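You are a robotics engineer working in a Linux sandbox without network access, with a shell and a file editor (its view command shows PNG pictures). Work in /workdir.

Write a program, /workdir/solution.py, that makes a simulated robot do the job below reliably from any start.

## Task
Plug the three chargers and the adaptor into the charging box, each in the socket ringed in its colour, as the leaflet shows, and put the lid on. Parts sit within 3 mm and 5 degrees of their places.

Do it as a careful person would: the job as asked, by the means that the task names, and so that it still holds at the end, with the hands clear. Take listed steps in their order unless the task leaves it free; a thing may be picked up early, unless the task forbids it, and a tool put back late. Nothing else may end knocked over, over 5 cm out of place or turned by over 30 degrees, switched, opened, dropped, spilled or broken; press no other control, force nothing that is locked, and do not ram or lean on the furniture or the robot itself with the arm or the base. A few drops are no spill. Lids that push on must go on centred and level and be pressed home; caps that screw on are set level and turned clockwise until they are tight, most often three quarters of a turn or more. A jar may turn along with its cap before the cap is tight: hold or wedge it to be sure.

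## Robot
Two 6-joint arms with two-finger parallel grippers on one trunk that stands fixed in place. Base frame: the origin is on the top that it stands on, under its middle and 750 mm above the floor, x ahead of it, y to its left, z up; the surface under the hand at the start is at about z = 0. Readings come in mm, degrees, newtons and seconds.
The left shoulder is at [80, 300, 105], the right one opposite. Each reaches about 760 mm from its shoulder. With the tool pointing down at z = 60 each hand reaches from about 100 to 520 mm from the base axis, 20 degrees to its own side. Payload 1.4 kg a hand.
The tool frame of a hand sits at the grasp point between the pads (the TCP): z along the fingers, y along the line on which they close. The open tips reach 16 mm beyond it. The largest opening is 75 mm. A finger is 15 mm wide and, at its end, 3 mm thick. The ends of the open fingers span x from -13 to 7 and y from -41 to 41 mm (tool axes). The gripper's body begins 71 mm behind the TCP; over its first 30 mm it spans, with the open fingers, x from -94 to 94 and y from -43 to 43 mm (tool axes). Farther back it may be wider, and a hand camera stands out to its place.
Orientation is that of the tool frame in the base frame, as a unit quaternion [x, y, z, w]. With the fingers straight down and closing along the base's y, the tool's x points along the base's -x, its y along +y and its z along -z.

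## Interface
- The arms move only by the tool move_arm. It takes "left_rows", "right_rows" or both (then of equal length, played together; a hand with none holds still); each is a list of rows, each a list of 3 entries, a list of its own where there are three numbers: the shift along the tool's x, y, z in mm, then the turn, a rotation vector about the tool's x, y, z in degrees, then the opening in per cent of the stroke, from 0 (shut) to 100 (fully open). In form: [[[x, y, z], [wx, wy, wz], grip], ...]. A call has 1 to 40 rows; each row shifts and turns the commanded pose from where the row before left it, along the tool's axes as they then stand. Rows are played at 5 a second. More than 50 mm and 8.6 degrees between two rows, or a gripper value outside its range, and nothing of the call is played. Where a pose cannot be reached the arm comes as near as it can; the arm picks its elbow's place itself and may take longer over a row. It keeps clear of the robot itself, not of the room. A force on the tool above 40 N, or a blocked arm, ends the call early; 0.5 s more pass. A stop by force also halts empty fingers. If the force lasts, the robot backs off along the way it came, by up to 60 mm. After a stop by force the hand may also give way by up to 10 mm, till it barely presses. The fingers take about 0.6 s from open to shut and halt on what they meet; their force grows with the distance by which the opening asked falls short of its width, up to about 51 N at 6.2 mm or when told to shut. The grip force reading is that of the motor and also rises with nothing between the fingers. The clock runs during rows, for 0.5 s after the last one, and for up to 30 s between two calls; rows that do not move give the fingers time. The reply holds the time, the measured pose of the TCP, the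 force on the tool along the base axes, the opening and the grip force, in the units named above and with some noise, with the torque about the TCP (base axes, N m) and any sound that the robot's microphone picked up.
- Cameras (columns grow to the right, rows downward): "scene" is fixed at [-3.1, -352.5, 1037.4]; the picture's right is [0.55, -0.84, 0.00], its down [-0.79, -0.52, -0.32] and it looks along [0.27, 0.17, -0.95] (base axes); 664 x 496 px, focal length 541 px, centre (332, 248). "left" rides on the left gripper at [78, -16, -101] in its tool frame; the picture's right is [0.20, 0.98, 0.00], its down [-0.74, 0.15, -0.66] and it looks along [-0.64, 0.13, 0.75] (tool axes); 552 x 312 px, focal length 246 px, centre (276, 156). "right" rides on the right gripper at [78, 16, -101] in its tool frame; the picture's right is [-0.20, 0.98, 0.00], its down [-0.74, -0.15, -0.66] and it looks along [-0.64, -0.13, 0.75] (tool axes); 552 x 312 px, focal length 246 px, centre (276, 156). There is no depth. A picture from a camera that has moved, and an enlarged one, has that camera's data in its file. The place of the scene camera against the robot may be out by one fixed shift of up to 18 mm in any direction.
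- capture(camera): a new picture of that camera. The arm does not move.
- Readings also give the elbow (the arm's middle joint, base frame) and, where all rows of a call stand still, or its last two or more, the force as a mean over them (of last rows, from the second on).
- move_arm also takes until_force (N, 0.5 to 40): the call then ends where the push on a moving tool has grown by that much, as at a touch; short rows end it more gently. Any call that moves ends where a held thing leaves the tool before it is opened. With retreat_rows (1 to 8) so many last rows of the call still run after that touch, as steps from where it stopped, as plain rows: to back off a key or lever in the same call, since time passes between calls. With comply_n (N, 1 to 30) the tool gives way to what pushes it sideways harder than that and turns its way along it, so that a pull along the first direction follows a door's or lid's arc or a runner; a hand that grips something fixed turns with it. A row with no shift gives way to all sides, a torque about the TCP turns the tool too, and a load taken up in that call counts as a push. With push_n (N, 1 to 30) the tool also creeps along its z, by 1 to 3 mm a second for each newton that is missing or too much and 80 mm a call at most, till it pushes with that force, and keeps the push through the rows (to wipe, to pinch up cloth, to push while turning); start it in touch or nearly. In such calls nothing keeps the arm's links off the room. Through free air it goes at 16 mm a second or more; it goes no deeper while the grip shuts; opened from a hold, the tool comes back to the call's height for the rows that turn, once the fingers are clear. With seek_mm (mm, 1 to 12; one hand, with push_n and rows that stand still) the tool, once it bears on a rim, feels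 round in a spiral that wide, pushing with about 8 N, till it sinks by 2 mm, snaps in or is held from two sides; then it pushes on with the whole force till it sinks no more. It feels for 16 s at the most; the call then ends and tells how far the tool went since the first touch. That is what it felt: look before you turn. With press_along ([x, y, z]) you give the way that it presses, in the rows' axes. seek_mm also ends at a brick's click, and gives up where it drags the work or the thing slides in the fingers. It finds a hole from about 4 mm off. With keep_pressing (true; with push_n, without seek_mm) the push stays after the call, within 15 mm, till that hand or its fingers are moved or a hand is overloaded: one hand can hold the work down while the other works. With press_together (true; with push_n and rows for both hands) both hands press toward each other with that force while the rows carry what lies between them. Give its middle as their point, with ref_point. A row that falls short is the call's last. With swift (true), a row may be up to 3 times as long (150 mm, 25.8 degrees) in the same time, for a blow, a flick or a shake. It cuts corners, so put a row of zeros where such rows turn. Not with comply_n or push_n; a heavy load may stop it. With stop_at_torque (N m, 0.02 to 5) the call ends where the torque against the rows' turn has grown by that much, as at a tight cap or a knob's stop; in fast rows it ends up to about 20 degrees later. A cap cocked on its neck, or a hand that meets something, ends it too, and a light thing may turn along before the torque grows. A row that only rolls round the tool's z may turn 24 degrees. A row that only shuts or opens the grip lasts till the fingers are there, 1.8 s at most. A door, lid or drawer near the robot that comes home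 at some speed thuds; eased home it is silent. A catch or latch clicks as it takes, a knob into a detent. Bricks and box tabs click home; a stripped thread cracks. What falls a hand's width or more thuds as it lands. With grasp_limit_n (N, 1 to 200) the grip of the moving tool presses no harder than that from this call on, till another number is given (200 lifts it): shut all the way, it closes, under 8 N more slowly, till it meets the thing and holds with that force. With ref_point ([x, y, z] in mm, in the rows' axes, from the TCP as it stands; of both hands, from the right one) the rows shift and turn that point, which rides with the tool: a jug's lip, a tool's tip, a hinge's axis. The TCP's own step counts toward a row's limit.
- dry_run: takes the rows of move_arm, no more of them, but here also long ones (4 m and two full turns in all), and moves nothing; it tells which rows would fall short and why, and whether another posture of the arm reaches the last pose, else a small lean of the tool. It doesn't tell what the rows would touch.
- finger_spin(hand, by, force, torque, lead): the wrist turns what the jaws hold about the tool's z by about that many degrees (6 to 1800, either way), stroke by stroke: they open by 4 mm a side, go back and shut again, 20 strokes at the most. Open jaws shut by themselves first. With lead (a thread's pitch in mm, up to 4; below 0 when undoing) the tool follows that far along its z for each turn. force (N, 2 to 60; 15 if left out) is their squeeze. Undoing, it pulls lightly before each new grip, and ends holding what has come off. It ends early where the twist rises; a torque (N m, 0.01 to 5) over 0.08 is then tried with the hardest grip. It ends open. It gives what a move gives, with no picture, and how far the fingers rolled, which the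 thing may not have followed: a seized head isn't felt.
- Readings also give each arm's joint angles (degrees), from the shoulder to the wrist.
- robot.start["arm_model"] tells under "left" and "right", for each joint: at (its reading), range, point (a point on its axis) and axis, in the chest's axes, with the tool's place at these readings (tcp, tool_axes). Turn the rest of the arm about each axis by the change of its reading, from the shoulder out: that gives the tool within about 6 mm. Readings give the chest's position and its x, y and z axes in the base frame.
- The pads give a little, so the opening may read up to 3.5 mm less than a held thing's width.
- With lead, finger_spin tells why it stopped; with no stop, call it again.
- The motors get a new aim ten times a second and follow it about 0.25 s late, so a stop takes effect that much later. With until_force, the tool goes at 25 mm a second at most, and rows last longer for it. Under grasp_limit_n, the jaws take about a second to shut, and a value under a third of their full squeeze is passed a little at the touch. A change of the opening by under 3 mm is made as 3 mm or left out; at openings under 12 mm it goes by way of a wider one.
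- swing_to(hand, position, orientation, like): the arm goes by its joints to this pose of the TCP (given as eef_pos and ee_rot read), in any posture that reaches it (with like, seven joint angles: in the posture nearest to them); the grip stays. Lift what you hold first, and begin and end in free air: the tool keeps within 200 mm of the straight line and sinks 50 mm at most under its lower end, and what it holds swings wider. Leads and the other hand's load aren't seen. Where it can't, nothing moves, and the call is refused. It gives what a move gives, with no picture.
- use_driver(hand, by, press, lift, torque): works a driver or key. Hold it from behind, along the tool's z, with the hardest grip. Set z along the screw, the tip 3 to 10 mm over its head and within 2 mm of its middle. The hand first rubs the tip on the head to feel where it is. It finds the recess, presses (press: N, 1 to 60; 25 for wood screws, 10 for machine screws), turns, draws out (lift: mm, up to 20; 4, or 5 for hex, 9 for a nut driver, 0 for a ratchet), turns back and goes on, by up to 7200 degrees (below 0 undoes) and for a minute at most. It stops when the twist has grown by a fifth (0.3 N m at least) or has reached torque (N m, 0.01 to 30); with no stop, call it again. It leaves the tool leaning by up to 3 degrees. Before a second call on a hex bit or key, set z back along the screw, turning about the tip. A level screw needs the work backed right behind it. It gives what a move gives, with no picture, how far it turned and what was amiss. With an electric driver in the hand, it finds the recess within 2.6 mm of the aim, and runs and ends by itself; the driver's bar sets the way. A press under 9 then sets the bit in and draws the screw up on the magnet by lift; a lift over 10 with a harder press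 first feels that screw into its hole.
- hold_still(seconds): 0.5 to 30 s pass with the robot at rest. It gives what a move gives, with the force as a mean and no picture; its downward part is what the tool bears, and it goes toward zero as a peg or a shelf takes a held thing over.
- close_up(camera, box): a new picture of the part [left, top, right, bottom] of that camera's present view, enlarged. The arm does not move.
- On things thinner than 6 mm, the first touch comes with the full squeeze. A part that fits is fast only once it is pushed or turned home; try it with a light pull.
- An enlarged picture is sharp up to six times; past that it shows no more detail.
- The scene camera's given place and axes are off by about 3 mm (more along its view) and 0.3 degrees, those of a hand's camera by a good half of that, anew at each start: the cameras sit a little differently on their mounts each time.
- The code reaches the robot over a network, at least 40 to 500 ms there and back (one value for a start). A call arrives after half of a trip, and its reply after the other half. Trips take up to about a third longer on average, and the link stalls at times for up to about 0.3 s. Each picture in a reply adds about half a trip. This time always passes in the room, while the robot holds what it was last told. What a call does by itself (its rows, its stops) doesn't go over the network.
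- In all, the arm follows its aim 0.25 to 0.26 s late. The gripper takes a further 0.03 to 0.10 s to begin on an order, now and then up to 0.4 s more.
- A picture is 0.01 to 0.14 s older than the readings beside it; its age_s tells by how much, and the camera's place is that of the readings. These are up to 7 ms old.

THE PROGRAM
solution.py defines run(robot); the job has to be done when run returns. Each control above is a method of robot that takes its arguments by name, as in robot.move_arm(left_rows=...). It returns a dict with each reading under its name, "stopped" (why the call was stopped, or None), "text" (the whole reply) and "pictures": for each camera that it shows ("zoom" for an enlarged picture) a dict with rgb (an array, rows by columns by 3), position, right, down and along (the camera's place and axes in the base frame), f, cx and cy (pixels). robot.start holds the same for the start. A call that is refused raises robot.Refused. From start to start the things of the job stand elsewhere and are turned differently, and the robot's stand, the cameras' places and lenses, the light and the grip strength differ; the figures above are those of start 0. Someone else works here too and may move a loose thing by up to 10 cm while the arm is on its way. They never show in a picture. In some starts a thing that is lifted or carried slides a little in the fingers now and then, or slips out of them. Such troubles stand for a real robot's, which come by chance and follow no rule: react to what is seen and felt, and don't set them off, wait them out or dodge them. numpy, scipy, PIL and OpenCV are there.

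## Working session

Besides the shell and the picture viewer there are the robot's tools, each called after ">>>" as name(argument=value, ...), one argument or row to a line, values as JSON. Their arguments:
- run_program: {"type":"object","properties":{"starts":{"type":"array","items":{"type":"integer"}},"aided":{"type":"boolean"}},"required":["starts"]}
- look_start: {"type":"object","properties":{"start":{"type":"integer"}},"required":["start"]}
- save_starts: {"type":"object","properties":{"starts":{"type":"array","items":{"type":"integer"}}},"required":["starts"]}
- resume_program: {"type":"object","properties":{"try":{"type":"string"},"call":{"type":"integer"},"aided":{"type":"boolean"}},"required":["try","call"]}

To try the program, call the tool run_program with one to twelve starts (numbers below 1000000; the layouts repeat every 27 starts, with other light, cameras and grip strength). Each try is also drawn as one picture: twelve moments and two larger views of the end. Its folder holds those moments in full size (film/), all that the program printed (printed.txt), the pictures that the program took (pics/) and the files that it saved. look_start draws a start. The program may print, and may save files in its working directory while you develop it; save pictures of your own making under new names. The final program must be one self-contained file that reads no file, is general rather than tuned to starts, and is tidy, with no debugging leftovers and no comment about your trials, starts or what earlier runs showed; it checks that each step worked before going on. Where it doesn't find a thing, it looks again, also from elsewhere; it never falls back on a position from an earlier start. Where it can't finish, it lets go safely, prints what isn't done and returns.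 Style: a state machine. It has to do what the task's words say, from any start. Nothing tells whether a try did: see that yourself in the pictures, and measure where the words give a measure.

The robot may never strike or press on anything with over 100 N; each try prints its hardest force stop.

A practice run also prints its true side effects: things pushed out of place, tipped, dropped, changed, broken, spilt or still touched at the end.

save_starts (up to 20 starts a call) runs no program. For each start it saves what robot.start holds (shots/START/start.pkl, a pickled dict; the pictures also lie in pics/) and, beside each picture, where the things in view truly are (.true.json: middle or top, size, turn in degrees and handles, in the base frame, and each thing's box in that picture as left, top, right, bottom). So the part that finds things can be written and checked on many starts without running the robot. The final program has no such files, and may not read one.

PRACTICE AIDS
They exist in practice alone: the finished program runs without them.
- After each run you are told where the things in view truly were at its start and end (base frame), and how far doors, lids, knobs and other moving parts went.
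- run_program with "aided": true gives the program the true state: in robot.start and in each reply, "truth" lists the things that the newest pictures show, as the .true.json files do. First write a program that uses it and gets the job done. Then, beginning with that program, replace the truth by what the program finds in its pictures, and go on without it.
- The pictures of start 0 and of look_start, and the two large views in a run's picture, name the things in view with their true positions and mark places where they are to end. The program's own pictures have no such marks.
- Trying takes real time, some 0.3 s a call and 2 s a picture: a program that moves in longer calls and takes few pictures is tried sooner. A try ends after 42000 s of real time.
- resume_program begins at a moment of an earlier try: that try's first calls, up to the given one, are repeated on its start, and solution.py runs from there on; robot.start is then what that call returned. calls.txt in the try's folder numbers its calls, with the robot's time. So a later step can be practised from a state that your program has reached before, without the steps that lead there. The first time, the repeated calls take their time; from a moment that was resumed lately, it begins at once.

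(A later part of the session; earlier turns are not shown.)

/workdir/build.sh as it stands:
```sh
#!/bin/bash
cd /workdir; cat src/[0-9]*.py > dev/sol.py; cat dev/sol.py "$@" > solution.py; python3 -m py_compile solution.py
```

>>> run_program(
  starts=[400,401,402,403,404,405,406,407,408,409,410,411],
)

```text
start 400: the program ran to its end; ended at 876 s after 517 calls; force stops 0; side effects: none; picture: runs/055_start400/film.png
truly, at the start (base frame, mm): blue charger middle [432.0, -545.0, 35.0], turned 179.0 degrees; black charger middle [29.0, -533.0, 17.0], turned -6.0 degrees; pink charger middle [438.0, -226.0, 14.0], turned -161.0 degrees; grey adaptor middle [390.0, -642.0, 20.0], turned -162.0 degrees; charging box lid middle [238.0, -79.0, 18.0], turned 13.0 degrees; leaflet middle [559.0, 290.0, 133.0], turned -90.0 degrees; charger holder middle [316.0, -543.0, 14.0], turned -91.0 degrees; camera body middle [337.0, 134.0, 18.0], turned -78.0 degrees; camera bracket middle [356.0, 488.0, 9.0], turned -96.0 degrees; wrist cuff middle [235.0, 440.0, 44.0], turned -82.0 degrees; steel thumb nut middle [225.0, 150.0, 8.0], turned 90.0 degrees; battery cover middle [350.0, 50.0, 8.0], turned -105.0 degrees; marker block middle [240.0, 535.0, 16.0], turned -100.0 degrees; camera battery middle [230.0, 60.0, 14.0], turned -15.0 degrees; charging box middle [270.0, -320.0, 41.0], turned -90.0 degrees; charging box cord middle [543.0, -548.0, 21.0]
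truly, at the end (base frame, mm): blue charger middle [270.0, -232.0, 42.0], turned -90.0 degrees; black charger middle [270.0, -284.0, 46.0], turned 90.0 degrees; pink charger middle [270.0, -336.0, 44.0], turned 90.0 degrees; grey adaptor middle [397.0, -636.0, 20.0], turned -162.0 degrees; charging box lid middle [238.0, -79.0, 18.0], turned 13.0 degrees; wrist cuff middle [235.0, 440.0, 44.0], turned -82.0 degrees; charging box middle [270.0, -320.0, 41.0], turned -90.0 degrees; camera bracket middle [356.0, 488.0, 9.0], turned -96.0 degrees; charger holder middle [316.0, -542.0, 14.0], turned -90.0 degrees; steel thumb nut middle [225.0, 150.0, 8.0], turned 90.0 degrees; leaflet middle [599.0, -286.0, 133.0], turned -89.0 degrees; charging box cord middle [543.0, -548.0, 21.0]; camera body middle [337.0, 134.0, 18.0], turned -78.0 degrees; leaflet middle [559.0, 290.0, 133.0], turned -90.0 degrees; camera battery middle [230.0, 60.0, 14.0], turned -15.0 degrees
Giving up: there is no place to take the grey part to.
Not done: the grey part, the lid part.

start 401: the program ran to its end; ended at 1295 s after 796 calls; force stops 0; side effects: none; picture: runs/055_start401/film.png
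truly, at the start (base frame, mm): blue charger middle [417.0, 45.0, 13.0], turned -18.0 degrees; black charger middle [127.0, -140.0, 17.0], turned -96.0 degrees; pink charger middle [154.0, 14.0, 14.0], turned 148.0 degrees; grey adaptor middle [235.0, -257.0, 20.0], turned -4.0 degrees; charging box lid middle [319.0, 337.0, 18.0], turned 2.0 degrees; battery cover middle [350.0, 450.0, 8.0], turned -105.0 degrees; charger holder middle [320.0, -155.0, 14.0], turned -90.0 degrees; charging box cord middle [543.0, -148.0, 21.0]; leaflet middle [590.0, 118.0, 133.0], turned -93.0 degrees; charging box middle [270.0, 80.0, 41.0], turned -90.0 degrees; camera body middle [337.0, 534.0, 18.0], turned -78.0 degrees; steel thumb nut middle [225.0, 550.0, 8.0], turned 90.0 degrees; leaflet middle [559.0, 690.0, 133.0], turned -90.0 degrees
truly, at the end (base frame, mm): charging box lid middle [269.0, 80.0, 94.0], turned -90.0 degrees; camera battery middle [230.0, 460.0, 14.0], turned -15.0 degrees; steel thumb nut middle [225.0, 550.0, 8.0], turned 90.0 degrees; battery cover middle [350.0, 450.0, 8.0], turned -105.0 degrees; camera body middle [337.0, 534.0, 18.0], turned -78.0 degrees; charger holder middle [320.0, -154.0, 14.0], turned -90.0 degrees; charging box cord middle [543.0, -148.0, 21.0]; charging box middle [270.0, 80.0, 41.0], turned -90.0 degrees; leaflet middle [559.0, 690.0, 133.0], turned -90.0 degrees

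start 402: the program ran to its end; ended at 851 s after 508 calls; force stops 0; side effects: none; picture: runs/055_start402/film.png
truly, at the start (base frame, mm): blue charger middle [404.0, -4.0, 13.0], turned 81.0 degrees; black charger middle [123.0, 54.0, 17.0], turned -157.0 degrees; pink charger middle [38.0, -126.0, 14.0], turned -3.0 degrees; charging box lid middle [307.0, 341.0, 18.0], turned -5.0 degrees; battery cover middle [350.0, 450.0, 8.0], turned -105.0 degrees; charger holder middle [320.0, -155.0, 14.0], turned -90.0 degrees; leaflet middle [599.0, 200.0, 133.0], turned -91.0 degrees; charging box cord middle [543.0, -148.0, 21.0]; camera battery middle [230.0, 460.0, 14.0], turned -15.0 degrees; charging box middle [270.0, 80.0, 41.0], turned -90.0 degrees; camera body middle [337.0, 534.0, 18.0], turned -78.0 degrees; charging box plug middle [687.0, -220.0, 160.0], turned -90.0 degrees; leaflet middle [559.0, 690.0, 133.0], turned -90.0 degrees
truly, at the end (base frame, mm): charging box lid middle [269.0, 80.0, 94.0], turned -90.0 degrees; camera battery middle [230.0, 460.0, 14.0], turned -15.0 degrees; battery cover middle [350.0, 450.0, 8.0], turned -105.0 degrees; camera body middle [337.0, 534.0, 18.0], turned -78.0 degrees; charger holder middle [320.0, -155.0, 14.0], turned -90.0 degrees; charging box cord middle [543.0, -148.0, 21.0]; charging box middle [270.0, 80.0, 41.0], turned -90.0 degrees; leaflet middle [559.0, 690.0, 133.0], turned -90.0 degrees

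start 403: the program ran to its end; ended at 1247 s after 620 calls; force stops 0; side effects: none; picture: runs/055_start403/film.png
truly, at the start (base frame, mm): blue charger middle [125.0, -120.0, 13.0], turned -175.0 degrees; black charger middle [294.0, -309.0, 17.0], turned 51.0 degrees; pink charger middle [316.0, 162.0, 14.0], turned 10.0 degrees; grey adaptor middle [356.0, -1.0, 20.0], turned 56.0 degrees; charging box lid middle [255.0, 279.0, 18.0], turned -1.0 degrees; charging box cord middle [493.0, -198.0, 21.0]; battery cover middle [300.0, 400.0, 8.0], turned -105.0 degrees; charger holder middle [261.0, -197.0, 14.0], turned -87.0 degrees; camera body middle [287.0, 484.0, 18.0], turned -78.0 degrees; leaflet middle [542.0, 90.0, 133.0], turned -89.0 degrees; camera battery middle [180.0, 410.0, 14.0], turned -15.0 degrees; steel thumb nut middle [175.0, 500.0, 8.0], turned 90.0 degrees; charging box middle [220.0, 30.0, 41.0], turned -90.0 degrees; leaflet middle [509.0, 640.0, 133.0], turned -90.0 degrees
truly, at the end (base frame, mm): charging box lid middle [220.0, 30.0, 94.0], turned -90.0 degrees; camera battery middle [180.0, 410.0, 14.0], turned -15.0 degrees; steel thumb nut middle [175.0, 500.0, 8.0], turned 90.0 degrees; camera body middle [287.0, 484.0, 18.0], turned -78.0 degrees; battery cover middle [300.0, 400.0, 8.0], turned -105.0 degrees; charger holder middle [261.0, -194.0, 14.0], turned -87.0 degrees; charging box cord middle [493.0, -198.0, 21.0]; leaflet middle [509.0, 640.0, 133.0], turned -90.0 degrees; charging box plug middle [637.0, -270.0, 160.0], turned -90.0 degrees; charging box middle [220.0, 30.0, 41.0], turned -90.0 degrees

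start 404: the program ran to its end; ended at 900 s after 590 calls; force stops 0; side effects: none; picture: runs/055_start404/film.png
truly, at the start (base frame, mm): blue charger middle [135.0, -604.0, 13.0], turned 178.0 degrees; black charger middle [417.0, -464.0, 17.0], turned -51.0 degrees; pink charger middle [236.0, -591.0, 14.0], turned 31.0 degrees; grey adaptor middle [99.0, -509.0, 20.0], turned -144.0 degrees; charging box lid middle [253.0, -181.0, 18.0], turned 11.0 degrees; camera bracket middle [356.0, 388.0, 9.0], turned -96.0 degrees; leaflet middle [559.0, 190.0, 133.0], turned -90.0 degrees; wrist cuff middle [235.0, 340.0, 44.0], turned -82.0 degrees; leaflet middle [576.0, -385.0, 133.0], turned -90.0 degrees; charging box middle [270.0, -420.0, 41.0], turned -90.0 degrees; marker block middle [240.0, 435.0, 16.0], turned -100.0 degrees; battery cover middle [350.0, -50.0, 8.0], turned -105.0 degrees; camera body middle [337.0, 34.0, 18.0], turned -78.0 degrees; steel thumb nut middle [225.0, 50.0, 8.0], turned 90.0 degrees; camera battery middle [230.0, -40.0, 14.0], turned -15.0 degrees; charger holder middle [320.0, -655.0, 14.0], turned -90.0 degrees
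truly, at the end (base frame, mm): charging box lid middle [270.0, -421.0, 94.0], turned -90.0 degrees; charging box middle [270.0, -420.0, 41.0], turned -90.0 degrees; marker block middle [240.0, 435.0, 16.0], turned -100.0 degrees; wrist cuff middle [235.0, 340.0, 44.0], turned -82.0 degrees; camera bracket middle [356.0, 388.0, 9.0], turned -96.0 degrees; charger holder middle [320.0, -653.0, 14.0], turned -90.0 degrees; leaflet middle [576.0, -385.0, 133.0], turned -90.0 degrees; camera battery middle [230.0, -40.0, 14.0], turned -15.0 degrees; battery cover middle [350.0, -50.0, 8.0], turned -105.0 degrees; charging box cord middle [543.0, -648.0, 21.0]; steel thumb nut middle [225.0, 50.0, 8.0], turned 90.0 degrees

start 405: the program ran to its end; ended at 715 s after 457 calls; force stops 0; side effects: none; picture: runs/055_start405/film.png
truly, at the start (base frame, mm): blue charger middle [458.0, -412.0, 35.0], turned 169.0 degrees; black charger middle [404.0, -156.0, 17.0], turned -29.0 degrees; pink charger middle [121.0, -169.0, 14.0], turned -29.0 degrees; grey adaptor middle [263.0, -419.0, 25.0], turned -22.0 degrees; charging box lid middle [234.0, 124.0, 18.0], turned 11.0 degrees; camera body middle [337.0, 334.0, 18.0], turned -78.0 degrees; battery cover middle [350.0, 250.0, 8.0], turned -105.0 degrees; charger holder middle [344.0, -391.0, 14.0], turned -101.0 degrees; charging box cord middle [543.0, -348.0, 21.0]; camera battery middle [230.0, 260.0, 14.0], turned -15.0 degrees; steel thumb nut middle [225.0, 350.0, 8.0], turned 90.0 degrees; charging box middle [270.0, -120.0, 41.0], turned -90.0 degrees; leaflet middle [559.0, 490.0, 133.0], turned -90.0 degrees; leaflet middle [594.0, -55.0, 133.0], turned -91.0 degrees;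 charging box plug middle [687.0, -420.0, 160.0], turned -90.0 degrees; wrist cuff middle [235.0, 640.0, 44.0], turned -82.0 degrees
truly, at the end (base frame, mm): blue charger middle [270.0, -32.0, 42.0], turned -90.0 degrees; black charger middle [270.0, -84.0, 46.0], turned 90.0 degrees; charging box lid middle [270.0, -120.0, 94.0], turned 90.0 degrees; charger holder middle [344.0, -391.0, 14.0], turned -101.0 degrees; steel thumb nut middle [225.0, 350.0, 8.0], turned 90.0 degrees; camera body middle [337.0, 334.0, 18.0], turned -78.0 degrees; camera battery middle [230.0, 260.0, 14.0], turned -15.0 degrees; charging box middle [270.0, -120.0, 41.0], turned -90.0 degrees; battery cover middle [350.0, 250.0, 8.0], turned -105.0 degrees; camera bracket middle [356.0, 688.0, 9.0], turned -96.0 degrees; charging box cord middle [543.0, -348.0, 21.0]; leaflet middle [559.0, 490.0, 133.0], turned -90.0 degrees; charging box plug middle [687.0, -420.0, 160.0], turned -90.0 degrees

start 406: the program ran to its end; ended at 797 s after 487 calls; force stops 0; side effects: none; picture: runs/055_start406/film.png
truly, at the start (base frame, mm): blue charger middle [458.0, -254.0, 35.0], turned -174.0 degrees; black charger middle [141.0, 32.0, 17.0], turned 17.0 degrees; pink charger middle [149.0, -67.0, 14.0], turned 107.0 degrees; grey adaptor middle [381.0, 46.0, 20.0], turned -68.0 degrees; charging box lid middle [338.0, 211.0, 18.0], turned 178.0 degrees; battery cover middle [350.0, 350.0, 8.0], turned -105.0 degrees; charger holder middle [343.0, -267.0, 14.0], turned -84.0 degrees; camera body middle [337.0, 434.0, 18.0], turned -78.0 degrees; charging box cord middle [543.0, -248.0, 21.0]; camera battery middle [230.0, 360.0, 14.0], turned -15.0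 degrees; charging box plug middle [687.0, -320.0, 160.0], turned -90.0 degrees; charging box middle [270.0, -20.0, 41.0], turned -90.0 degrees; leaflet middle [598.0, 35.0, 133.0], turned -89.0 degrees; leaflet middle [559.0, 590.0, 133.0], turned -90.0 degrees
truly, at the end (base frame, mm): charging box lid middle [270.0, -20.0, 94.0], turned 90.0 degrees; steel thumb nut middle [225.0, 450.0, 8.0], turned 90.0 degrees; camera battery middle [230.0, 360.0, 14.0], turned -15.0 degrees; charger holder middle [343.0, -266.0, 14.0], turned -83.0 degrees; camera body middle [337.0, 434.0, 18.0], turned -78.0 degrees; battery cover middle [350.0, 350.0, 8.0], turned -105.0 degrees; charging box cord middle [543.0, -248.0, 21.0]; charging box middle [270.0, -20.0, 41.0], turned -90.0 degrees; leaflet middle [559.0, 590.0, 133.0], turned -90.0 degrees; charging box plug middle [687.0, -320.0, 160.0], turned -90.0 degrees

start 407: the program ran to its end; ended at 1253 s after 648 calls; force stops 0; side effects: none; picture: runs/055_start407/film.png
truly, at the start (base frame, mm): blue charger middle [277.0, -638.0, 13.0], turned 63.0 degrees; black charger middle [156.0, -498.0, 17.0], turned -98.0 degrees; pink charger middle [1.0, -572.0, 14.0], turned -163.0 degrees; grey adaptor middle [354.0, -307.0, 20.0], turned -57.0 degrees; charging box lid middle [257.0, -83.0, 18.0], turned -7.0 degrees; leaflet middle [510.0, 290.0, 133.0], turned -90.0 degrees; leaflet middle [544.0, -280.0, 133.0], turned -90.0 degrees; charging box middle [220.0, -320.0, 41.0], turned -90.0 degrees; camera body middle [287.0, 134.0, 18.0], turned -78.0 degrees; camera bracket middle [306.0, 488.0, 9.0], turned -96.0 degrees; battery cover middle [300.0, 50.0, 8.0], turned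 -105.0 degrees; steel thumb nut middle [175.0, 150.0, 8.0], turned 90.0 degrees; charging box cord middle [493.0, -548.0, 21.0]; charger holder middle [264.0, -553.0, 14.0], turned -90.0 degrees; camera battery middle [180.0, 60.0, 14.0], turned -15.0 degrees; charging box plug middle [637.0, -620.0, 160.0], turned -90.0 degrees
truly, at the end (base frame, mm): charging box lid middle [220.0, -321.0, 94.0], turned -90.0 degrees; charging box middle [220.0, -320.0, 41.0], turned -90.0 degrees; camera bracket middle [306.0, 488.0, 9.0], turned -96.0 degrees; charger holder middle [264.0, -548.0, 14.0], turned -89.0 degrees; leaflet middle [544.0, -280.0, 133.0], turned -90.0 degrees; steel thumb nut middle [175.0, 150.0, 8.0], turned 90.0 degrees; charging box cord middle [493.0, -548.0, 21.0]; leaflet middle [510.0, 290.0, 133.0], turned -90.0 degrees; camera battery middle [180.0, 60.0, 14.0], turned -15.0 degrees; battery cover middle [300.0, 50.0, 8.0], turned -105.0 degrees

start 408: the program ran to its end; ended at 945 s after 521 calls; force stops 0; side effects: none; picture: runs/055_start408/film.png
truly, at the start (base frame, mm): blue charger middle [430.0, 115.0, 13.0], turned 88.0 degrees; black charger middle [242.0, -283.0, 17.0], turned -171.0 degrees; pink charger middle [127.0, 18.0, 14.0], turned 114.0 degrees; grey adaptor middle [160.0, -203.0, 23.0], turned 24.0 degrees; charging box lid middle [268.0, 319.0, 18.0], turned 12.0 degrees; battery cover middle [350.0, 450.0, 8.0], turned -105.0 degrees; charger holder middle [320.0, -155.0, 14.0], turned -90.0 degrees; charging box cord middle [543.0, -148.0, 21.0]; leaflet middle [590.0, 136.0, 133.0], turned -87.0 degrees; charging box middle [270.0, 80.0, 41.0], turned -90.0 degrees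; camera body middle [337.0, 534.0, 18.0], turned -78.0 degrees; charging box plug middle [687.0, -220.0, 160.0], turned -90.0 degrees; steel thumb nut middle [225.0, 550.0, 8.0], turned 90.0 degrees; leaflet middle [559.0, 690.0, 133.0], turned -90.0 degrees
truly, at the end (base frame, mm): blue charger middle [270.0, 168.0, 42.0], turned -90.0 degrees; pink charger middle [270.0, 64.0, 44.0], turned 90.0 degrees; charging box lid middle [270.0, 80.0, 94.0], turned -90.0 degrees; camera battery middle [230.0, 460.0, 14.0], turned -15.0 degrees; steel thumb nut middle [225.0, 550.0, 8.0], turned 90.0 degrees; battery cover middle [350.0, 450.0, 8.0], turned -105.0 degrees; camera body middle [337.0, 534.0, 18.0], turned -78.0 degrees; charger holder middle [321.0, -153.0, 14.0], turned -90.0 degrees; charging box cord middle [543.0, -148.0, 21.0]; charging box middle [270.0, 80.0, 41.0], turned -90.0 degrees; leaflet middle [559.0, 690.0, 133.0], turned -90.0 degrees

start 409: the program ran to its end; ended at 974 s after 529 calls; force stops 0; side effects: none; picture: runs/055_start409/film.png
truly, at the start (base frame, mm): blue charger middle [148.0, 36.0, 13.0], turned 31.0 degrees; black charger middle [129.0, -114.0, 17.0], turned 25.0 degrees; pink charger middle [448.0, 135.0, 14.0], turned -17.0 degrees; grey adaptor middle [268.0, -272.0, 20.0], turned 173.0 degrees; charging box lid middle [294.0, 307.0, 18.0], turned -5.0 degrees; charger holder middle [320.0, -155.0, 14.0], turned -90.0 degrees; battery cover middle [350.0, 450.0, 8.0], turned -105.0 degrees; charging box cord middle [543.0, -148.0, 21.0]; leaflet middle [596.0, 163.0, 133.0], turned -92.0 degrees; charging box middle [270.0, 80.0, 41.0], turned -90.0 degrees; camera body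 middle [337.0, 534.0, 18.0], turned -78.0 degrees; steel thumb nut middle [225.0, 550.0, 8.0], turned 90.0 degrees; leaflet middle [559.0, 690.0, 133.0], turned -90.0 degrees
truly, at the end (base frame, mm): blue charger middle [270.0, 168.0, 42.0], turned -90.0 degrees; charging box lid middle [270.0, 80.0, 94.0], turned -90.0 degrees; camera battery middle [230.0, 460.0, 14.0], turned -15.0 degrees; steel thumb nut middle [225.0, 550.0, 8.0], turned 90.0 degrees; battery cover middle [350.0, 450.0, 8.0], turned -105.0 degrees; camera body middle [337.0, 534.0, 18.0], turned -78.0 degrees; charger holder middle [320.0, -152.0, 14.0], turned -90.0 degrees; charging box cord middle [543.0, -148.0, 21.0]; charging box middle [270.0, 80.0, 41.0], turned -90.0 degrees; leaflet middle [559.0, 690.0, 133.0], turned -90.0 degrees

start 410: the program ran to its end; ended at 645 s after 421 calls; force stops 0; side effects: none; picture: runs/055_start410/film.png
truly, at the start (base frame, mm): blue charger middle [333.0, -147.0, 35.0], turned 171.0 degrees; black charger middle [259.0, -268.0, 17.0], turned -7.0 degrees; pink charger middle [268.0, -136.0, 37.0], turned 171.0 degrees; grey adaptor middle [440.0, 69.0, 20.0], turned -49.0 degrees; charging box lid middle [293.0, 330.0, 18.0], turned -171.0 degrees; battery cover middle [350.0, 450.0, 8.0], turned -105.0 degrees; charging box cord middle [543.0, -148.0, 21.0]; leaflet middle [594.0, 120.0, 133.0], turned -90.0 degrees; charging box middle [270.0, 80.0, 41.0], turned -90.0 degrees; camera body middle [337.0, 534.0, 18.0], turned -78.0 degrees; charger holder middle [218.0, -128.0, 14.0], turned -99.0 degrees; charging box plug middle [687.0, -220.0, 160.0], turned -90.0 degrees; leaflet middle [559.0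, 690.0, 133.0], turned -90.0 degrees
truly, at the end (base frame, mm): black charger middle [270.0, 116.0, 46.0], turned 90.0 degrees; grey adaptor middle [270.0, -4.0, 43.0], turned 90.0 degrees; charging box lid middle [269.0, 80.0, 94.0], turned 90.0 degrees; camera battery middle [230.0, 460.0, 14.0], turned -15.0 degrees; steel thumb nut middle [225.0, 550.0, 8.0], turned 90.0 degrees; battery cover middle [350.0, 450.0, 8.0], turned -105.0 degrees; camera body middle [337.0, 534.0, 18.0], turned -78.0 degrees; charger holder middle [218.0, -126.0, 14.0], turned -99.0 degrees; charging box cord middle [543.0, -148.0, 21.0]; charging box middle [270.0, 80.0, 41.0], turned -90.0 degrees; leaflet middle [559.0, 690.0, 133.0], turned -90.0 degrees

start 411: the program ran to its end; ended at 687 s after 433 calls; force stops 0; side effects: none; picture: runs/055_start411/film.png
truly, at the start (base frame, mm): blue charger middle [87.0, -126.0, 13.0], turned 46.0 degrees; black charger middle [416.0, 168.0, 17.0], turned -13.0 degrees; pink charger middle [407.0, -3.0, 14.0], turned 151.0 degrees; grey adaptor middle [235.0, -277.0, 20.0], turned 101.0 degrees; charging box lid middle [331.0, 326.0, 18.0], turned -10.0 degrees; battery cover middle [350.0, 450.0, 8.0], turned -105.0 degrees; charger holder middle [320.0, -155.0, 14.0], turned -90.0 degrees; charging box cord middle [543.0, -148.0, 21.0]; leaflet middle [589.0, 130.0, 133.0], turned -88.0 degrees; charging box middle [270.0, 80.0, 41.0], turned -90.0 degrees; camera body middle [337.0, 534.0, 18.0], turned -78.0 degrees; charging box plug middle [687.0, -220.0, 160.0], turned -90.0 degrees; steel thumb nut middle [225.0, 550.0, 8.0], turned 90.0 degrees; leaflet middle [559.0, 690.0, 133.0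], turned -90.0 degrees
truly, at the end (base frame, mm): charging box lid middle [270.0, 80.0, 94.0], turned -90.0 degrees; camera battery middle [230.0, 460.0, 14.0], turned -15.0 degrees; steel thumb nut middle [225.0, 550.0, 8.0], turned 90.0 degrees; battery cover middle [350.0, 450.0, 8.0], turned -105.0 degrees; camera body middle [337.0, 534.0, 18.0], turned -78.0 degrees; charger holder middle [320.0, -152.0, 14.0], turned -90.0 degrees; charging box cord middle [543.0, -148.0, 21.0]; charging box middle [270.0, 80.0, 41.0], turned -90.0 degrees; leaflet middle [559.0, 690.0, 133.0], turned -90.0 degrees
```

View /workdir/runs/055_start400/film.png

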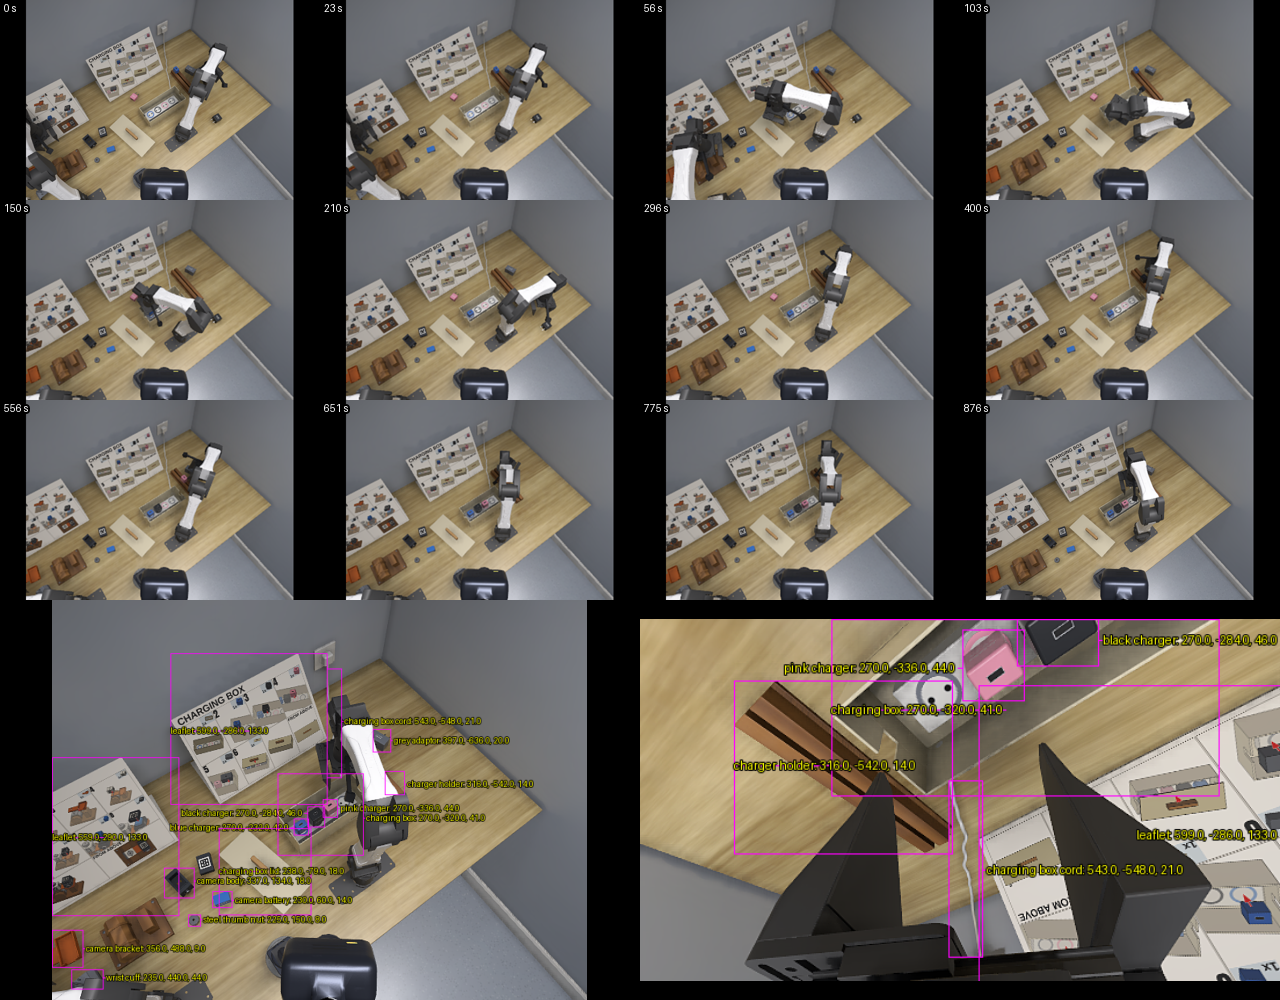

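```bash
cd /workdir; ls runs/055_start400; wc -l runs/055_start400/calls.txt; tail -150 runs/055_start400/calls.txt | cut -c1-110 | head -150; cat dev/tail.py
```

```text
calls.txt
film
film.png
pics
printed.txt
solution.py
517 runs/055_start400/calls.txt
368 580.2 s move_arm
369 580.3 s close_up
370 582.0 s move_arm
371 583.1 s move_arm
372 584.2 s move_arm
373 584.3 s close_up
374 585.6 s move_arm
375 586.7 s move_arm
376 586.8 s close_up
377 588.1 s move_arm
378 590.6 s move_arm
379 590.7 s close_up
380 591.1 s dry_run
381 593.0 s move_arm
382 594.9 s move_arm
383 596.7 s move_arm
384 599.2 s move_arm
385 600.6 s move_arm
386 602.1 s move_arm
387 603.8 s move_arm
388 604.1 s close_up
389 607.7 s move_arm
390 614.9 s move_arm
391 615.0 s close_up
392 615.3 s close_up
393 618.5 s dry_run
394 619.7 s move_arm
395 626.4 s move_arm
396 626.5 s close_up
397 627.9 s move_arm
398 629.0 s move_arm
399 630.0 s move_arm
400 631.1 s move_arm
401 633.4 s move_arm
402 633.5 s close_up
403 634.7 s move_arm
404 636.2 s move_arm
405 637.9 s move_arm
406 638.0 s close_up
407 648.3 s dry_run
408 649.6 s move_arm
409 649.8 s close_up
410 651.2 s move_arm
411 652.5 s move_arm
412 654.0 s move_arm
413 655.0 s move_arm
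414 656.9 s move_arm
415 659.4 s move_arm
416 659.6 s close_up
417 668.8 s dry_run
418 670.7 s move_arm
419 670.8 s close_up
420 672.3 s move_arm
421 673.6 s move_arm
422 675.0 s move_arm
423 676.1 s move_arm
424 677.9 s move_arm
425 680.5 s move_arm
426 680.6 s close_up
427 690.3 s dry_run
428 692.2 s move_arm
429 692.3 s close_up
430 693.8 s move_arm
431 695.1 s move_arm
432 696.5 s move_arm
433 697.6 s move_arm
434 699.5 s move_arm
435 702.0 s move_arm
436 702.1 s close_up
437 711.6 s dry_run
438 713.5 s move_arm
439 713.7 s close_up
440 715.2 s move_arm
441 716.4 s move_arm
442 717.9 s move_arm
443 719.0 s move_arm
444 720.8 s move_arm
445 723.3 s move_arm
446 723.5 s close_up
447 732.7 s dry_run
448 734.6 s move_arm
449 734.7 s close_up
450 736.2 s move_arm
451 737.4 s move_arm
452 738.9 s move_arm
453 740.0 s move_arm
454 741.8 s move_arm
455 744.3 s move_arm
456 744.5 s close_up
457 753.4 s dry_run
458 755.3 s move_arm
459 755.4 s close_up
460 756.9 s move_arm
461 758.2 s move_arm
462 759.7 s move_arm
463 760.7 s move_arm
464 762.6 s move_arm
465 765.1 s move_arm
466 765.2 s close_up
467 774.6 s dry_run
468 776.5 s move_arm
469 776.6 s close_up
470 778.1 s move_arm
471 779.4 s move_arm
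472 780.8 s move_arm
473 781.9 s move_arm
474 783.8 s move_arm
475 786.2 s move_arm
476 786.4 s close_up
477 795.4 s dry_run
478 797.2 s move_arm
479 797.4 s close_up
480 798.9 s move_arm
481 800.2 s move_arm
482 801.6 s move_arm
483 802.7 s move_arm
484 804.5 s move_arm
485 807.1 s move_arm
486 807.3 s close_up
487 816.4 s dry_run
488 818.3 s move_arm
489 818.5 s close_up
490 819.9 s move_arm
491 821.2 s move_arm
492 822.6 s move_arm
493 823.7 s move_arm
494 825.6 s move_arm
495 828.0 s move_arm
496 828.2 s close_up
497 836.3 s dry_run
498 838.2 s move_arm
499 838.3 s close_up
500 839.8 s move_arm
501 841.1 s move_arm
502 842.5 s move_arm
503 843.6 s move_arm
504 845.4 s move_arm
505 847.9 s move_arm
506 848.1 s close_up
507 858.9 s move_arm
508 859.9 s move_arm
509 861.4 s move_arm
510 862.7 s move_arm
511 862.8 s close_up
512 865.1 s move_arm
513 867.5 s move_arm
514 868.9 s move_arm
515 870.2 s move_arm
516 872.1 s move_arm
517 875.8 s move_arm


# ======================================================= dev hooks
import pickle as _pk, time as _time, traceback as _tb, functools as _ft, os as _os
np.set_printoptions(precision=1,suppress=True,linewidth=200)
_NAMES={'blue':'blue charger','black':'black charger','pink':'pink charger','grey':'grey adaptor','box':'charging box','holder':'charger holder','lid':'charging box lid'}
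_S=dict(truth={},calls=0,job=None,log=[],n=0,state='',fits=[],pic=None)
def _true(thing):
    t=_S['truth'].get(_NAMES.get(thing.name))
    if t is None: return None
    if isinstance(thing,Plug): return np.array(t['centre'])
    return np.array(t['centre'])*[1,1,0]
def _mid(thing,P): return carry(P,(thing.middle[0],0,(thing.size[2]-19)/2)) if isinstance(thing,Plug) else P[:3,3]
def _log(*a): _S['log'].append(f"[{_S['calls']}] "+' '.join(str(x) for x in a))
class _Robot:
    def __init__(s,r): s.r=r; s.start=r.start; s.Refused=r.Refused; s.note(r.start)
    def note(s,rep):
        for t in rep.get('truth') or []: _S['truth'][t['name']]=t
    def __getattr__(s,n):
        def f(**k):
            rep=getattr(s.r,n)(**k); _S['calls']+=1; s.note(rep)
            if n=='move_arm':
                o={a:b for a,b in k.items() if 'rows' not in a}; side='left' if 'left_rows' in k else 'right'
                txt=[l for l in rep['text'].split('\n') if not l.startswith(('left','right','chest','clock','stops so far'))]
                if rep['stopped'] or o or txt or abs(rep[side+'_wrist_force'][2])>9: _log('   move',o,np.array(rep[side+'_wrist_force']),np.array(rep[side+'_ft_torque'])*10,txt)
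            if n=='dry_run' and 'short' in rep['text']: _log('   dry',rep['text'][:150])
            return rep
        return f
def _draw(f,tag):
    v=f.view; im=v.rgb.clip(0,255).astype(np.uint8); im=cv2.resize(im,None,fx=1.5,fy=1.5,interpolation=cv2.INTER_CUBIC)
    for p,w in zip((f.sketch.pixels+.5)*1.5-.5,f.sketch.weights): cv2.circle(im,tuple((p*16).clip(-1e6,1e6).astype(int).tolist()),15,(0,255,0) if w>.5 else (255,255,0),-1,cv2.LINE_AA,4)
    cv2.imwrite(f'f{_S["calls"]:03d}_{tag}.jpg',im[:,:,::-1],[1,88])
def _ev(f):
    k=f.sketch; P=f.pose[None]; w,st=k.strength(P,0,slice(None)); x=''
    if isinstance(f.thing,Plug): n,ps=f.pins(); x=f' ha{k.likeness(P,[k.halo])[0]:.2f} pin{n:.0f}/{ps:.2f}'
    return f'm{f.merit:.2f} sh{w[0]/k.whole:.2f} st{st[0]:.2f} li{k.likeness(P,k.patches)[0]:.2f}'+x
def _report(f,tag):
    if f is None: _log(' ',tag,'none'); return
    if getattr(f,'told',0): return
    f.told=1; t=_true(f.thing); e='' if t is None else _mid(f.thing,f.pose)-t; o=offset(f.start,f.pose)
    _log(' ',tag,f.thing.name,_ev(f),'moved',o[:3],np.degrees(o[3:]),'err',e,*(['true',_S['truth'][_NAMES[f.thing.name]]['centre'],_S['truth'][_NAMES[f.thing.name]].get('tilt')] if f.held and t is not None else []))
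    _draw(f,f'{tag}_{f.thing.name}')
    v=f.view; _S['fits'].append(dict(call=_S['calls'],tag=tag,name=f.thing.name,pic=v.picture,cam=v.pose,wood=v.wood0,fingers=v.fingers,balls=v.balls0,start=f.start,doubt=f.doubt.parts,others=[(b.half,b.radius,b.frame) for b in f.others],held=f.held,pose=f.pose,truth=_S['truth'].get(_NAMES.get(f.thing.name))))
_vi=View.__init__
def _vinit(s,picture,camera,wood,fingers=(),balls=()):
    _vi(s,picture,camera,wood,fingers,balls); s.picture={k:picture[k] for k in('rgb','f','cx','cy')}; s.wood0=wood; s.balls0=balls
View.__init__=_vinit
_depth=[0]
def _wrap(cls,name,after):
    old=getattr(cls,name)
    @_ft.wraps(old)
    def new(s,*a,**k):
        _depth[0]+=1
        try: r=old(s,*a,**k)
        finally: _depth[0]-=1
        after(s,r,*a); return r
    setattr(cls,name,new)
_wrap(Eyes,'identify',lambda s,r,*a:_report(r,'identify'))
_wrap(Fit,'polish',lambda s,r,*a:_depth[0]==0 and _report(r,'held' if r.held else 'fit'))
def _settled(s,r,goal,*a):
    o=offset(s.tool(),goal); _log('   settle',o[:3],np.degrees(o[3:]))
_old_settle=Arm.settle
def _settle(s,goal,*a,**k):
    c=_S['calls']; _old_settle(s,goal,*a,**k); o=offset(s.tool(),goal); _log('   settle',_S['calls']-c,o[:3],np.degrees(o[3:]))
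Arm.settle=_settle
_old_cal=Arm.calibrate
def _cal(s,c):
    before=offset(s.tool(),c@inverse(s.mount())); _old_cal(s,c); _log('   cal',np.degrees(s.joints()).round(),'pre',before[:3],np.degrees(before[3:]))
    if len(s.sightings)==6: _log('   errors',np.degrees(s.errors[:6]),s.errors[6:9],np.degrees(s.errors[9:12]),s.errors[12:],'res',np.array([gap(s.tool(q)@s.mount(),c) for q,c in s.sightings]).T.tolist().__repr__()[:0],np.array([gap(s.tool(q)@s.mount(),c) for q,c in s.sightings]).max(0))
Arm.calibrate=_cal
_olm=Job.lid_miss
def _lm(s,w):
    r=_olm(s,w); _log('   lid_miss',np.array(r),_S['truth']['charging box lid']['centre'],_S['truth']['charging box']['centre']); return r
Job.lid_miss=_lm
def _tilt(T): return round(math.degrees(math.atan2(T[2,0],-T[2,2])))
_print=print
def print(*a,**k): _log(*a); _print(*a,**k) if str(a[0])[0]!=' ' else None
import io as _io, zlib as _z, base64 as _b64
_SNAP=None
class _P(_pk.Pickler):
    def persistent_id(s,o):
        if isinstance(o,_Robot): return 'robot'
        if isinstance(o,type) and o.__module__==Job.__module__: return o.__name__
def _snap(job,n):
    b=_io.BytesIO(); _P(b).dump((job,n,_S['calls'],_S['truth'])); open(f'snap_{_S["calls"]:03d}_{n}.bin','wb').write(_z.compress(b.getvalue()))
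def _unsnap(data,robot):
    class U(_pk.Unpickler):
        def persistent_load(s,i): return robot if i=='robot' else globals()[i]
    return U(_io.BytesIO(_z.decompress(data))).load()
def run(robot):
    t0=_time.time(); robot=_Robot(robot)
    if _SNAP:
        job,n,_S['calls'],_S['truth']=_unsnap(_b64.b64decode(_SNAP),robot); state=getattr(job,n)
        upgrade(job)
        if '_patch' in globals(): state=_patch(job) or state
    else: job=Job(robot); state=job.begin
    _S['job']=job
    try:
        while state:
            n=state.__name__; x=''
            if n=='take': x=f'{job.part.name} {job.arm.side} w{job.grasp.width} tilt {_tilt(job.part.pose@job.grasp.frame)} q{np.degrees(job.arm.solve(job.part.pose@job.grasp.frame)).round()}'
            if n in('set_down','insert','cover'): x=f'{job.station.kind} {job.station.pose[:3,3].round()} tilt {_tilt(job.hand_for(job.station.pose))} q{np.degrees(job.arm.solve(job.hand_for(job.station.pose))).round()}'
            _snap(job,n); _log('==',n,x,f"t={job.link.readings['clock']:.0f} real={_time.time()-t0:.0f}")
            try: state=state()
            except Setback as setback:
                _log('!! SETBACK',setback); _print('setback',n,setback,end='; '); state=job.recover(setback)
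    except Exception: _log(_tb.format_exc()); _print(_tb.format_exc()[-300:])
    finally:
        open('log.txt','w').write('\n'.join(_S['log'])+'\n'); _pk.dump(_S['fits'],open('fits.pkl','wb'))
```

```bash
cd /workdir; ./build.sh dev/tail.py; cat dev/snap.py; cat dev/resume.sh
```

```text
import sys,pickle,zlib,io; sys.path.insert(0,'/workdir/dev')
import sol; from sol import *
np.set_printoptions(precision=1,suppress=True,linewidth=170)
exec(open('/workdir/dev/upgrade.py').read())
def load(path):
    class U(pickle.Unpickler):
        def persistent_load(s,i): return None if i=='robot' else getattr(sol,i)
    job,n,calls,truth=U(io.BytesIO(zlib.decompress(open(path,'rb').read()))).load(); t=job.world.table
    upgrade(job)
    if not hasattr(job.world,'chance'): job.world.chance=np.random.default_rng(0)
    job.truth=truth; return job
def tilt(T): return round(math.degrees(math.atan2(T[2,0],-T[2,2])))
def chain(job,p=None):
    w=job.world; p=p or job.part; keep=p.pose; out=''
    r=Regrasps(w,p,True,0,False)
    for k in range(5):
        c,arm,g=r.first_grasp()
        if not np.isfinite(c): out+=' NONE'; break
        c2,stn=r.next_station(arm,g); c0=grasp_costs(w,arm,p,[Station('table',p.pose)],[g])[0,0]; c1=grasp_costs(w,arm,p,[stn],[g])[0,0]
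        out+=f"\n ({c:.1f}) {arm.side[0].upper()} w{g.width} {tilt(p.pose@g.frame)}[{c0:.1f}] > {stn.kind} {stn.pose[:2,3].round()} yaw {heading(stn.pose):.0f} {tilt(stn.pose@g.frame)}[{c1:.1f}] q{np.degrees(arm.solve(stn.pose@g.frame)).round()}"; p.pose=stn.pose
        if stn.final: break
    p.pose=keep; return out
if __name__=='__main__':
    for f in sys.argv[1:]: print(f,chain(load(f)))
#!/bin/bash
# usage: dev/resume.sh runs/010_start1/snap_048_insert.bin [extra.py] -> builds solution.py that resumes from this snapshot
cd /workdir; echo "_SNAP='$(base64 -w0 $1)'" > /tmp/snap.py; shift; ./build.sh dev/tail.py dev/upgrade.py /tmp/snap.py "$@"
```

>>> run_program(
  starts=[400],
  aided=true,
)

```text
start 400: the program ran to its end; ended at 893 s after 591 calls; force stops 0; side effects: none; picture: runs/056_start400/film.png
truly, at the start (base frame, mm): blue charger middle [432.0, -545.0, 35.0], turned 179.0 degrees; black charger middle [29.0, -533.0, 17.0], turned -6.0 degrees; pink charger middle [438.0, -226.0, 14.0], turned -161.0 degrees; grey adaptor middle [390.0, -642.0, 20.0], turned -162.0 degrees; charging box lid middle [238.0, -79.0, 18.0], turned 13.0 degrees; leaflet middle [559.0, 290.0, 133.0], turned -90.0 degrees; charger holder middle [316.0, -543.0, 14.0], turned -91.0 degrees; camera body middle [337.0, 134.0, 18.0], turned -78.0 degrees; camera bracket middle [356.0, 488.0, 9.0], turned -96.0 degrees; wrist cuff middle [235.0, 440.0, 44.0], turned -82.0 degrees; steel thumb nut middle [225.0, 150.0, 8.0], turned 90.0 degrees; battery cover middle [350.0, 50.0, 8.0], turned -105.0 degrees; marker block middle [240.0, 535.0, 16.0], turned -100.0 degrees; camera battery middle [230.0, 60.0, 14.0], turned -15.0 degrees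; charging box middle [270.0, -320.0, 41.0], turned -90.0 degrees; charging box cord middle [543.0, -548.0, 21.0]
truly, at the end (base frame, mm): charging box lid middle [270.0, -320.0, 94.0], turned -90.0 degrees; wrist cuff middle [235.0, 440.0, 44.0], turned -82.0 degrees; charging box middle [270.0, -320.0, 41.0], turned -90.0 degrees; camera bracket middle [356.0, 488.0, 9.0], turned -96.0 degrees; charger holder middle [317.0, -542.0, 14.0], turned -90.0 degrees; steel thumb nut middle [225.0, 150.0, 8.0], turned 90.0 degrees; leaflet middle [599.0, -286.0, 133.0], turned -89.0 degrees; charging box cord middle [543.0, -548.0, 21.0]; camera body middle [337.0, 134.0, 18.0], turned -78.0 degrees; leaflet middle [559.0, 290.0, 133.0], turned -90.0 degrees; camera battery middle [230.0, 60.0, 14.0], turned -15.0 degrees
setback inspect the black part is not where it was; setback take the right arm was stopped in row 5 (right hand): the held thing left the tool; the commanded pose is now the measured one; setback withdraw the grey part has slipped out; setback cover the right arm was stopped in row 12 (right hand): the held thing left the tool; the commanded pose is now the measured one; setback withdraw the lid part has slipped out; setback take the right arm was stopped in row 5 (right hand): the held thing left the tool; the commanded pose is now the measured one; setback withdraw the lid part has slipped out; setback cover the right arm was stopped in row 6 (right hand): the held thing left the tool; the commanded pose is now the measured one; setback withdraw the lid part has slipped out; setback cover the right arm was stopped in row 8 (right hand): the held thing left the tool; the commanded pose is now the measured one; setback withdraw the lid part has slipped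 out;
```

```bash
cd /workdir; grep -n -E "^\[[0-9]+\] (==|!!)" runs/056_start400/log.txt | sed -n '/grey/,$p' | cut -c1-170 | head -90
```

```text
260:[310] == take grey right w66 tilt -53 q[-38.  17.  32.  -9. -28.  19.] t=473 real=549
269:[319] == bring  t=491 real=562
270:[320] == set_down holder [ 433. -546.   28.] tilt 39 q[ -14.   24.   19.   33.  -40. -112.] t=491 real=564
274:[324] == bring  t=502 real=576
275:[325] == set_down holder [ 420. -546.   30.] tilt 43 q[ -13.   22.   24.   29.  -45. -111.] t=502 real=577
283:[340] == choose  t=522 real=596
284:[340] == inspect  t=522 real=596
287:[344] == choose  t=527 real=601
288:[345] == take grey right w40 tilt -7 q[-32.  38. -23.  67.   0. -36.] t=527 real=603
295:[357] !! SETBACK the right arm was stopped in row 5 (right hand): the held thing left the tool; the commanded pose is now the measured one
296:[357] == withdraw  t=546 real=615
297:[361] !! SETBACK the grey part has slipped out
298:[361] == withdraw  t=551 real=618
299:[366] == choose  t=558 real=622
300:[366] == survey  t=558 real=622
308:[379] == choose  t=581 real=653
309:[379] == inspect  t=581 real=653
312:[384] == choose  t=593 real=662
313:[385] == take grey right w40 tilt -6 q[-32.  39. -25.  68.  -1. -31.] t=593 real=663
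320:[398] == bring  t=610 real=675
321:[399] == insert socket [ 270. -390.   35.] tilt -6 q[ -18.  -11.   37.   64.    3. -112.] t=610 real=676
343:[413] == push_home  t=628 real=703
346:[420] == check_plug  t=639 real=720
348:[421] == next_part  t=639 real=720
349:[421] == choose  t=639 real=720
350:[421] == inspect  t=639 real=720
352:[424] == choose  t=646 real=725
353:[425] == sight_box  t=646 real=726
356:[428] == take lid right w12.0 tilt 0 q[49. 13. 21. 54. -3. 32.] t=651 real=729
363:[438] == bring  t=666 real=741
364:[439] == cover rim [ 269. -321.   77.] tilt 0 q[-15. -13.  30.  71.  -3.  71.] t=666 real=742
366:[440] !! SETBACK the right arm was stopped in row 12 (right hand): the held thing left the tool; the commanded pose is now the measured one
367:[440] == withdraw  t=670 real=745
368:[444] !! SETBACK the lid part has slipped out
369:[444] == withdraw  t=675 real=749
370:[449] == choose  t=681 real=753
371:[449] == survey  t=681 real=753
374:[452] == choose  t=685 real=757
375:[452] == inspect  t=685 real=757
377:[455] == choose  t=691 real=761
378:[456] == sight_box  t=691 real=761
381:[460] == take lid right w12.0 tilt -1 q[38. 11. 24. 52. -2. 37.] t=698 real=766
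388:[470] !! SETBACK the right arm was stopped in row 5 (right hand): the held thing left the tool; the commanded pose is now the measured one
389:[470] == withdraw  t=714 real=778
390:[474] !! SETBACK the lid part has slipped out
391:[474] == withdraw  t=720 real=782
392:[479] == choose  t=726 real=786
393:[479] == survey  t=726 real=786
396:[482] == choose  t=731 real=790
397:[482] == inspect  t=731 real=790
399:[485] == choose  t=737 real=794
400:[486] == sight_box  t=737 real=794
403:[490] == take lid right w12.0 tilt 0 q[39. 11. 24. 53. -3. 37.] t=743 real=798
410:[503] == bring  t=760 real=812
411:[504] == cover rim [ 269. -320.   76.] tilt 0 q[-15. -14.  30.  71.  -3.  71.] t=760 real=812
413:[505] !! SETBACK the right arm was stopped in row 6 (right hand): the held thing left the tool; the commanded pose is now the measured one
414:[505] == withdraw  t=763 real=814
415:[509] !! SETBACK the lid part has slipped out
416:[509] == withdraw  t=768 real=817
417:[514] == choose  t=774 real=822
418:[514] == survey  t=774 real=822
421:[517] == choose  t=779 real=826
422:[517] == inspect  t=779 real=826
424:[520] == choose  t=785 real=830
425:[521] == sight_box  t=785 real=831
428:[525] == take lid right w12.0 tilt -1 q[39. 10. 24. 53. -3. 36.] t=792 real=836
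435:[535] == bring  t=807 real=848
436:[536] == cover rim [ 270. -322.   76.] tilt -1 q[-15. -13.  30.  71.  -4.  71.] t=807 real=849
438:[537] !! SETBACK the right arm was stopped in row 8 (right hand): the held thing left the tool; the commanded pose is now the measured one
439:[537] == withdraw  t=810 real=852
440:[541] !! SETBACK the lid part has slipped out
441:[541] == withdraw  t=815 real=855
442:[546] == choose  t=822 real=859
443:[546] == survey  t=822 real=859
446:[549] == choose  t=826 real=863
447:[549] == inspect  t=826 real=863
449:[552] == choose  t=832 real=867
450:[553] == sight_box  t=832 real=868
453:[557] == take lid right w12.0 tilt 0 q[39. 10. 25. 52. -2. 35.] t=837 real=871
460:[570] == bring  t=855 real=885
461:[571] == cover rim [ 269. -322.   76.] tilt 0 q[-15. -13.  30.  71.  -3.  71.] t=855 real=886
471:[589] == check_lid  t=889 real=936
474:[590] == next_part  t=889 real=937
475:[590] == choose  t=889 real=937
476:[590] == finish  t=889 real=937
477:[591] == report  t=893 real=939
```

```bash
cd /workdir; sed -n 375,408p runs/055_start400/calls.txt; ls runs/055_start400/pics | tail -60 | tr '\n' ' '
```

```text
375 586.7 s move_arm
376 586.8 s close_up
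377 588.1 s move_arm
378 590.6 s move_arm
379 590.7 s close_up
380 591.1 s dry_run
381 593.0 s move_arm
382 594.9 s move_arm
383 596.7 s move_arm
384 599.2 s move_arm
385 600.6 s move_arm
386 602.1 s move_arm
387 603.8 s move_arm
388 604.1 s close_up
389 607.7 s move_arm
390 614.9 s move_arm
391 615.0 s close_up
392 615.3 s close_up
393 618.5 s dry_run
394 619.7 s move_arm
395 626.4 s move_arm
396 626.5 s close_up
397 627.9 s move_arm
398 629.0 s move_arm
399 630.0 s move_arm
400 631.1 s move_arm
401 633.4 s move_arm
402 633.5 s close_up
403 634.7 s move_arm
404 636.2 s move_arm
405 637.9 s move_arm
406 638.0 s close_up
407 648.3 s dry_run
408 649.6 s move_arm
413_zoom.json 413_zoom.png 417_zoom.json 417_zoom.png 420_zoom.json 420_zoom.png 429_zoom.json 429_zoom.png 432_zoom.json 432_zoom.png 433_zoom.json 433_zoom.png 438_zoom.json 438_zoom.png 444_zoom.json 444_zoom.png 448_zoom.json 448_zoom.png 451_zoom.json 451_zoom.png 459_zoom.json 459_zoom.png 462_zoom.json 462_zoom.png 469_zoom.json 469_zoom.png 473_zoom.json 473_zoom.png 480_zoom.json 480_zoom.png 483_zoom.json 483_zoom.png 490_zoom.json 490_zoom.png 494_zoom.json 494_zoom.png 501_zoom.json 501_zoom.png 504_zoom.json 504_zoom.png 511_zoom.json 511_zoom.png 515_zoom.json 515_zoom.png 522_zoom.json 522_zoom.png 525_zoom.json 525_zoom.png 532_zoom.json 532_zoom.png 536_zoom.json 536_zoom.png 543_zoom.json 543_zoom.png 546_zoom.json 546_zoom.png 553_zoom.json 553_zoom.png 559_zoom.json 559_zoom.png 
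```

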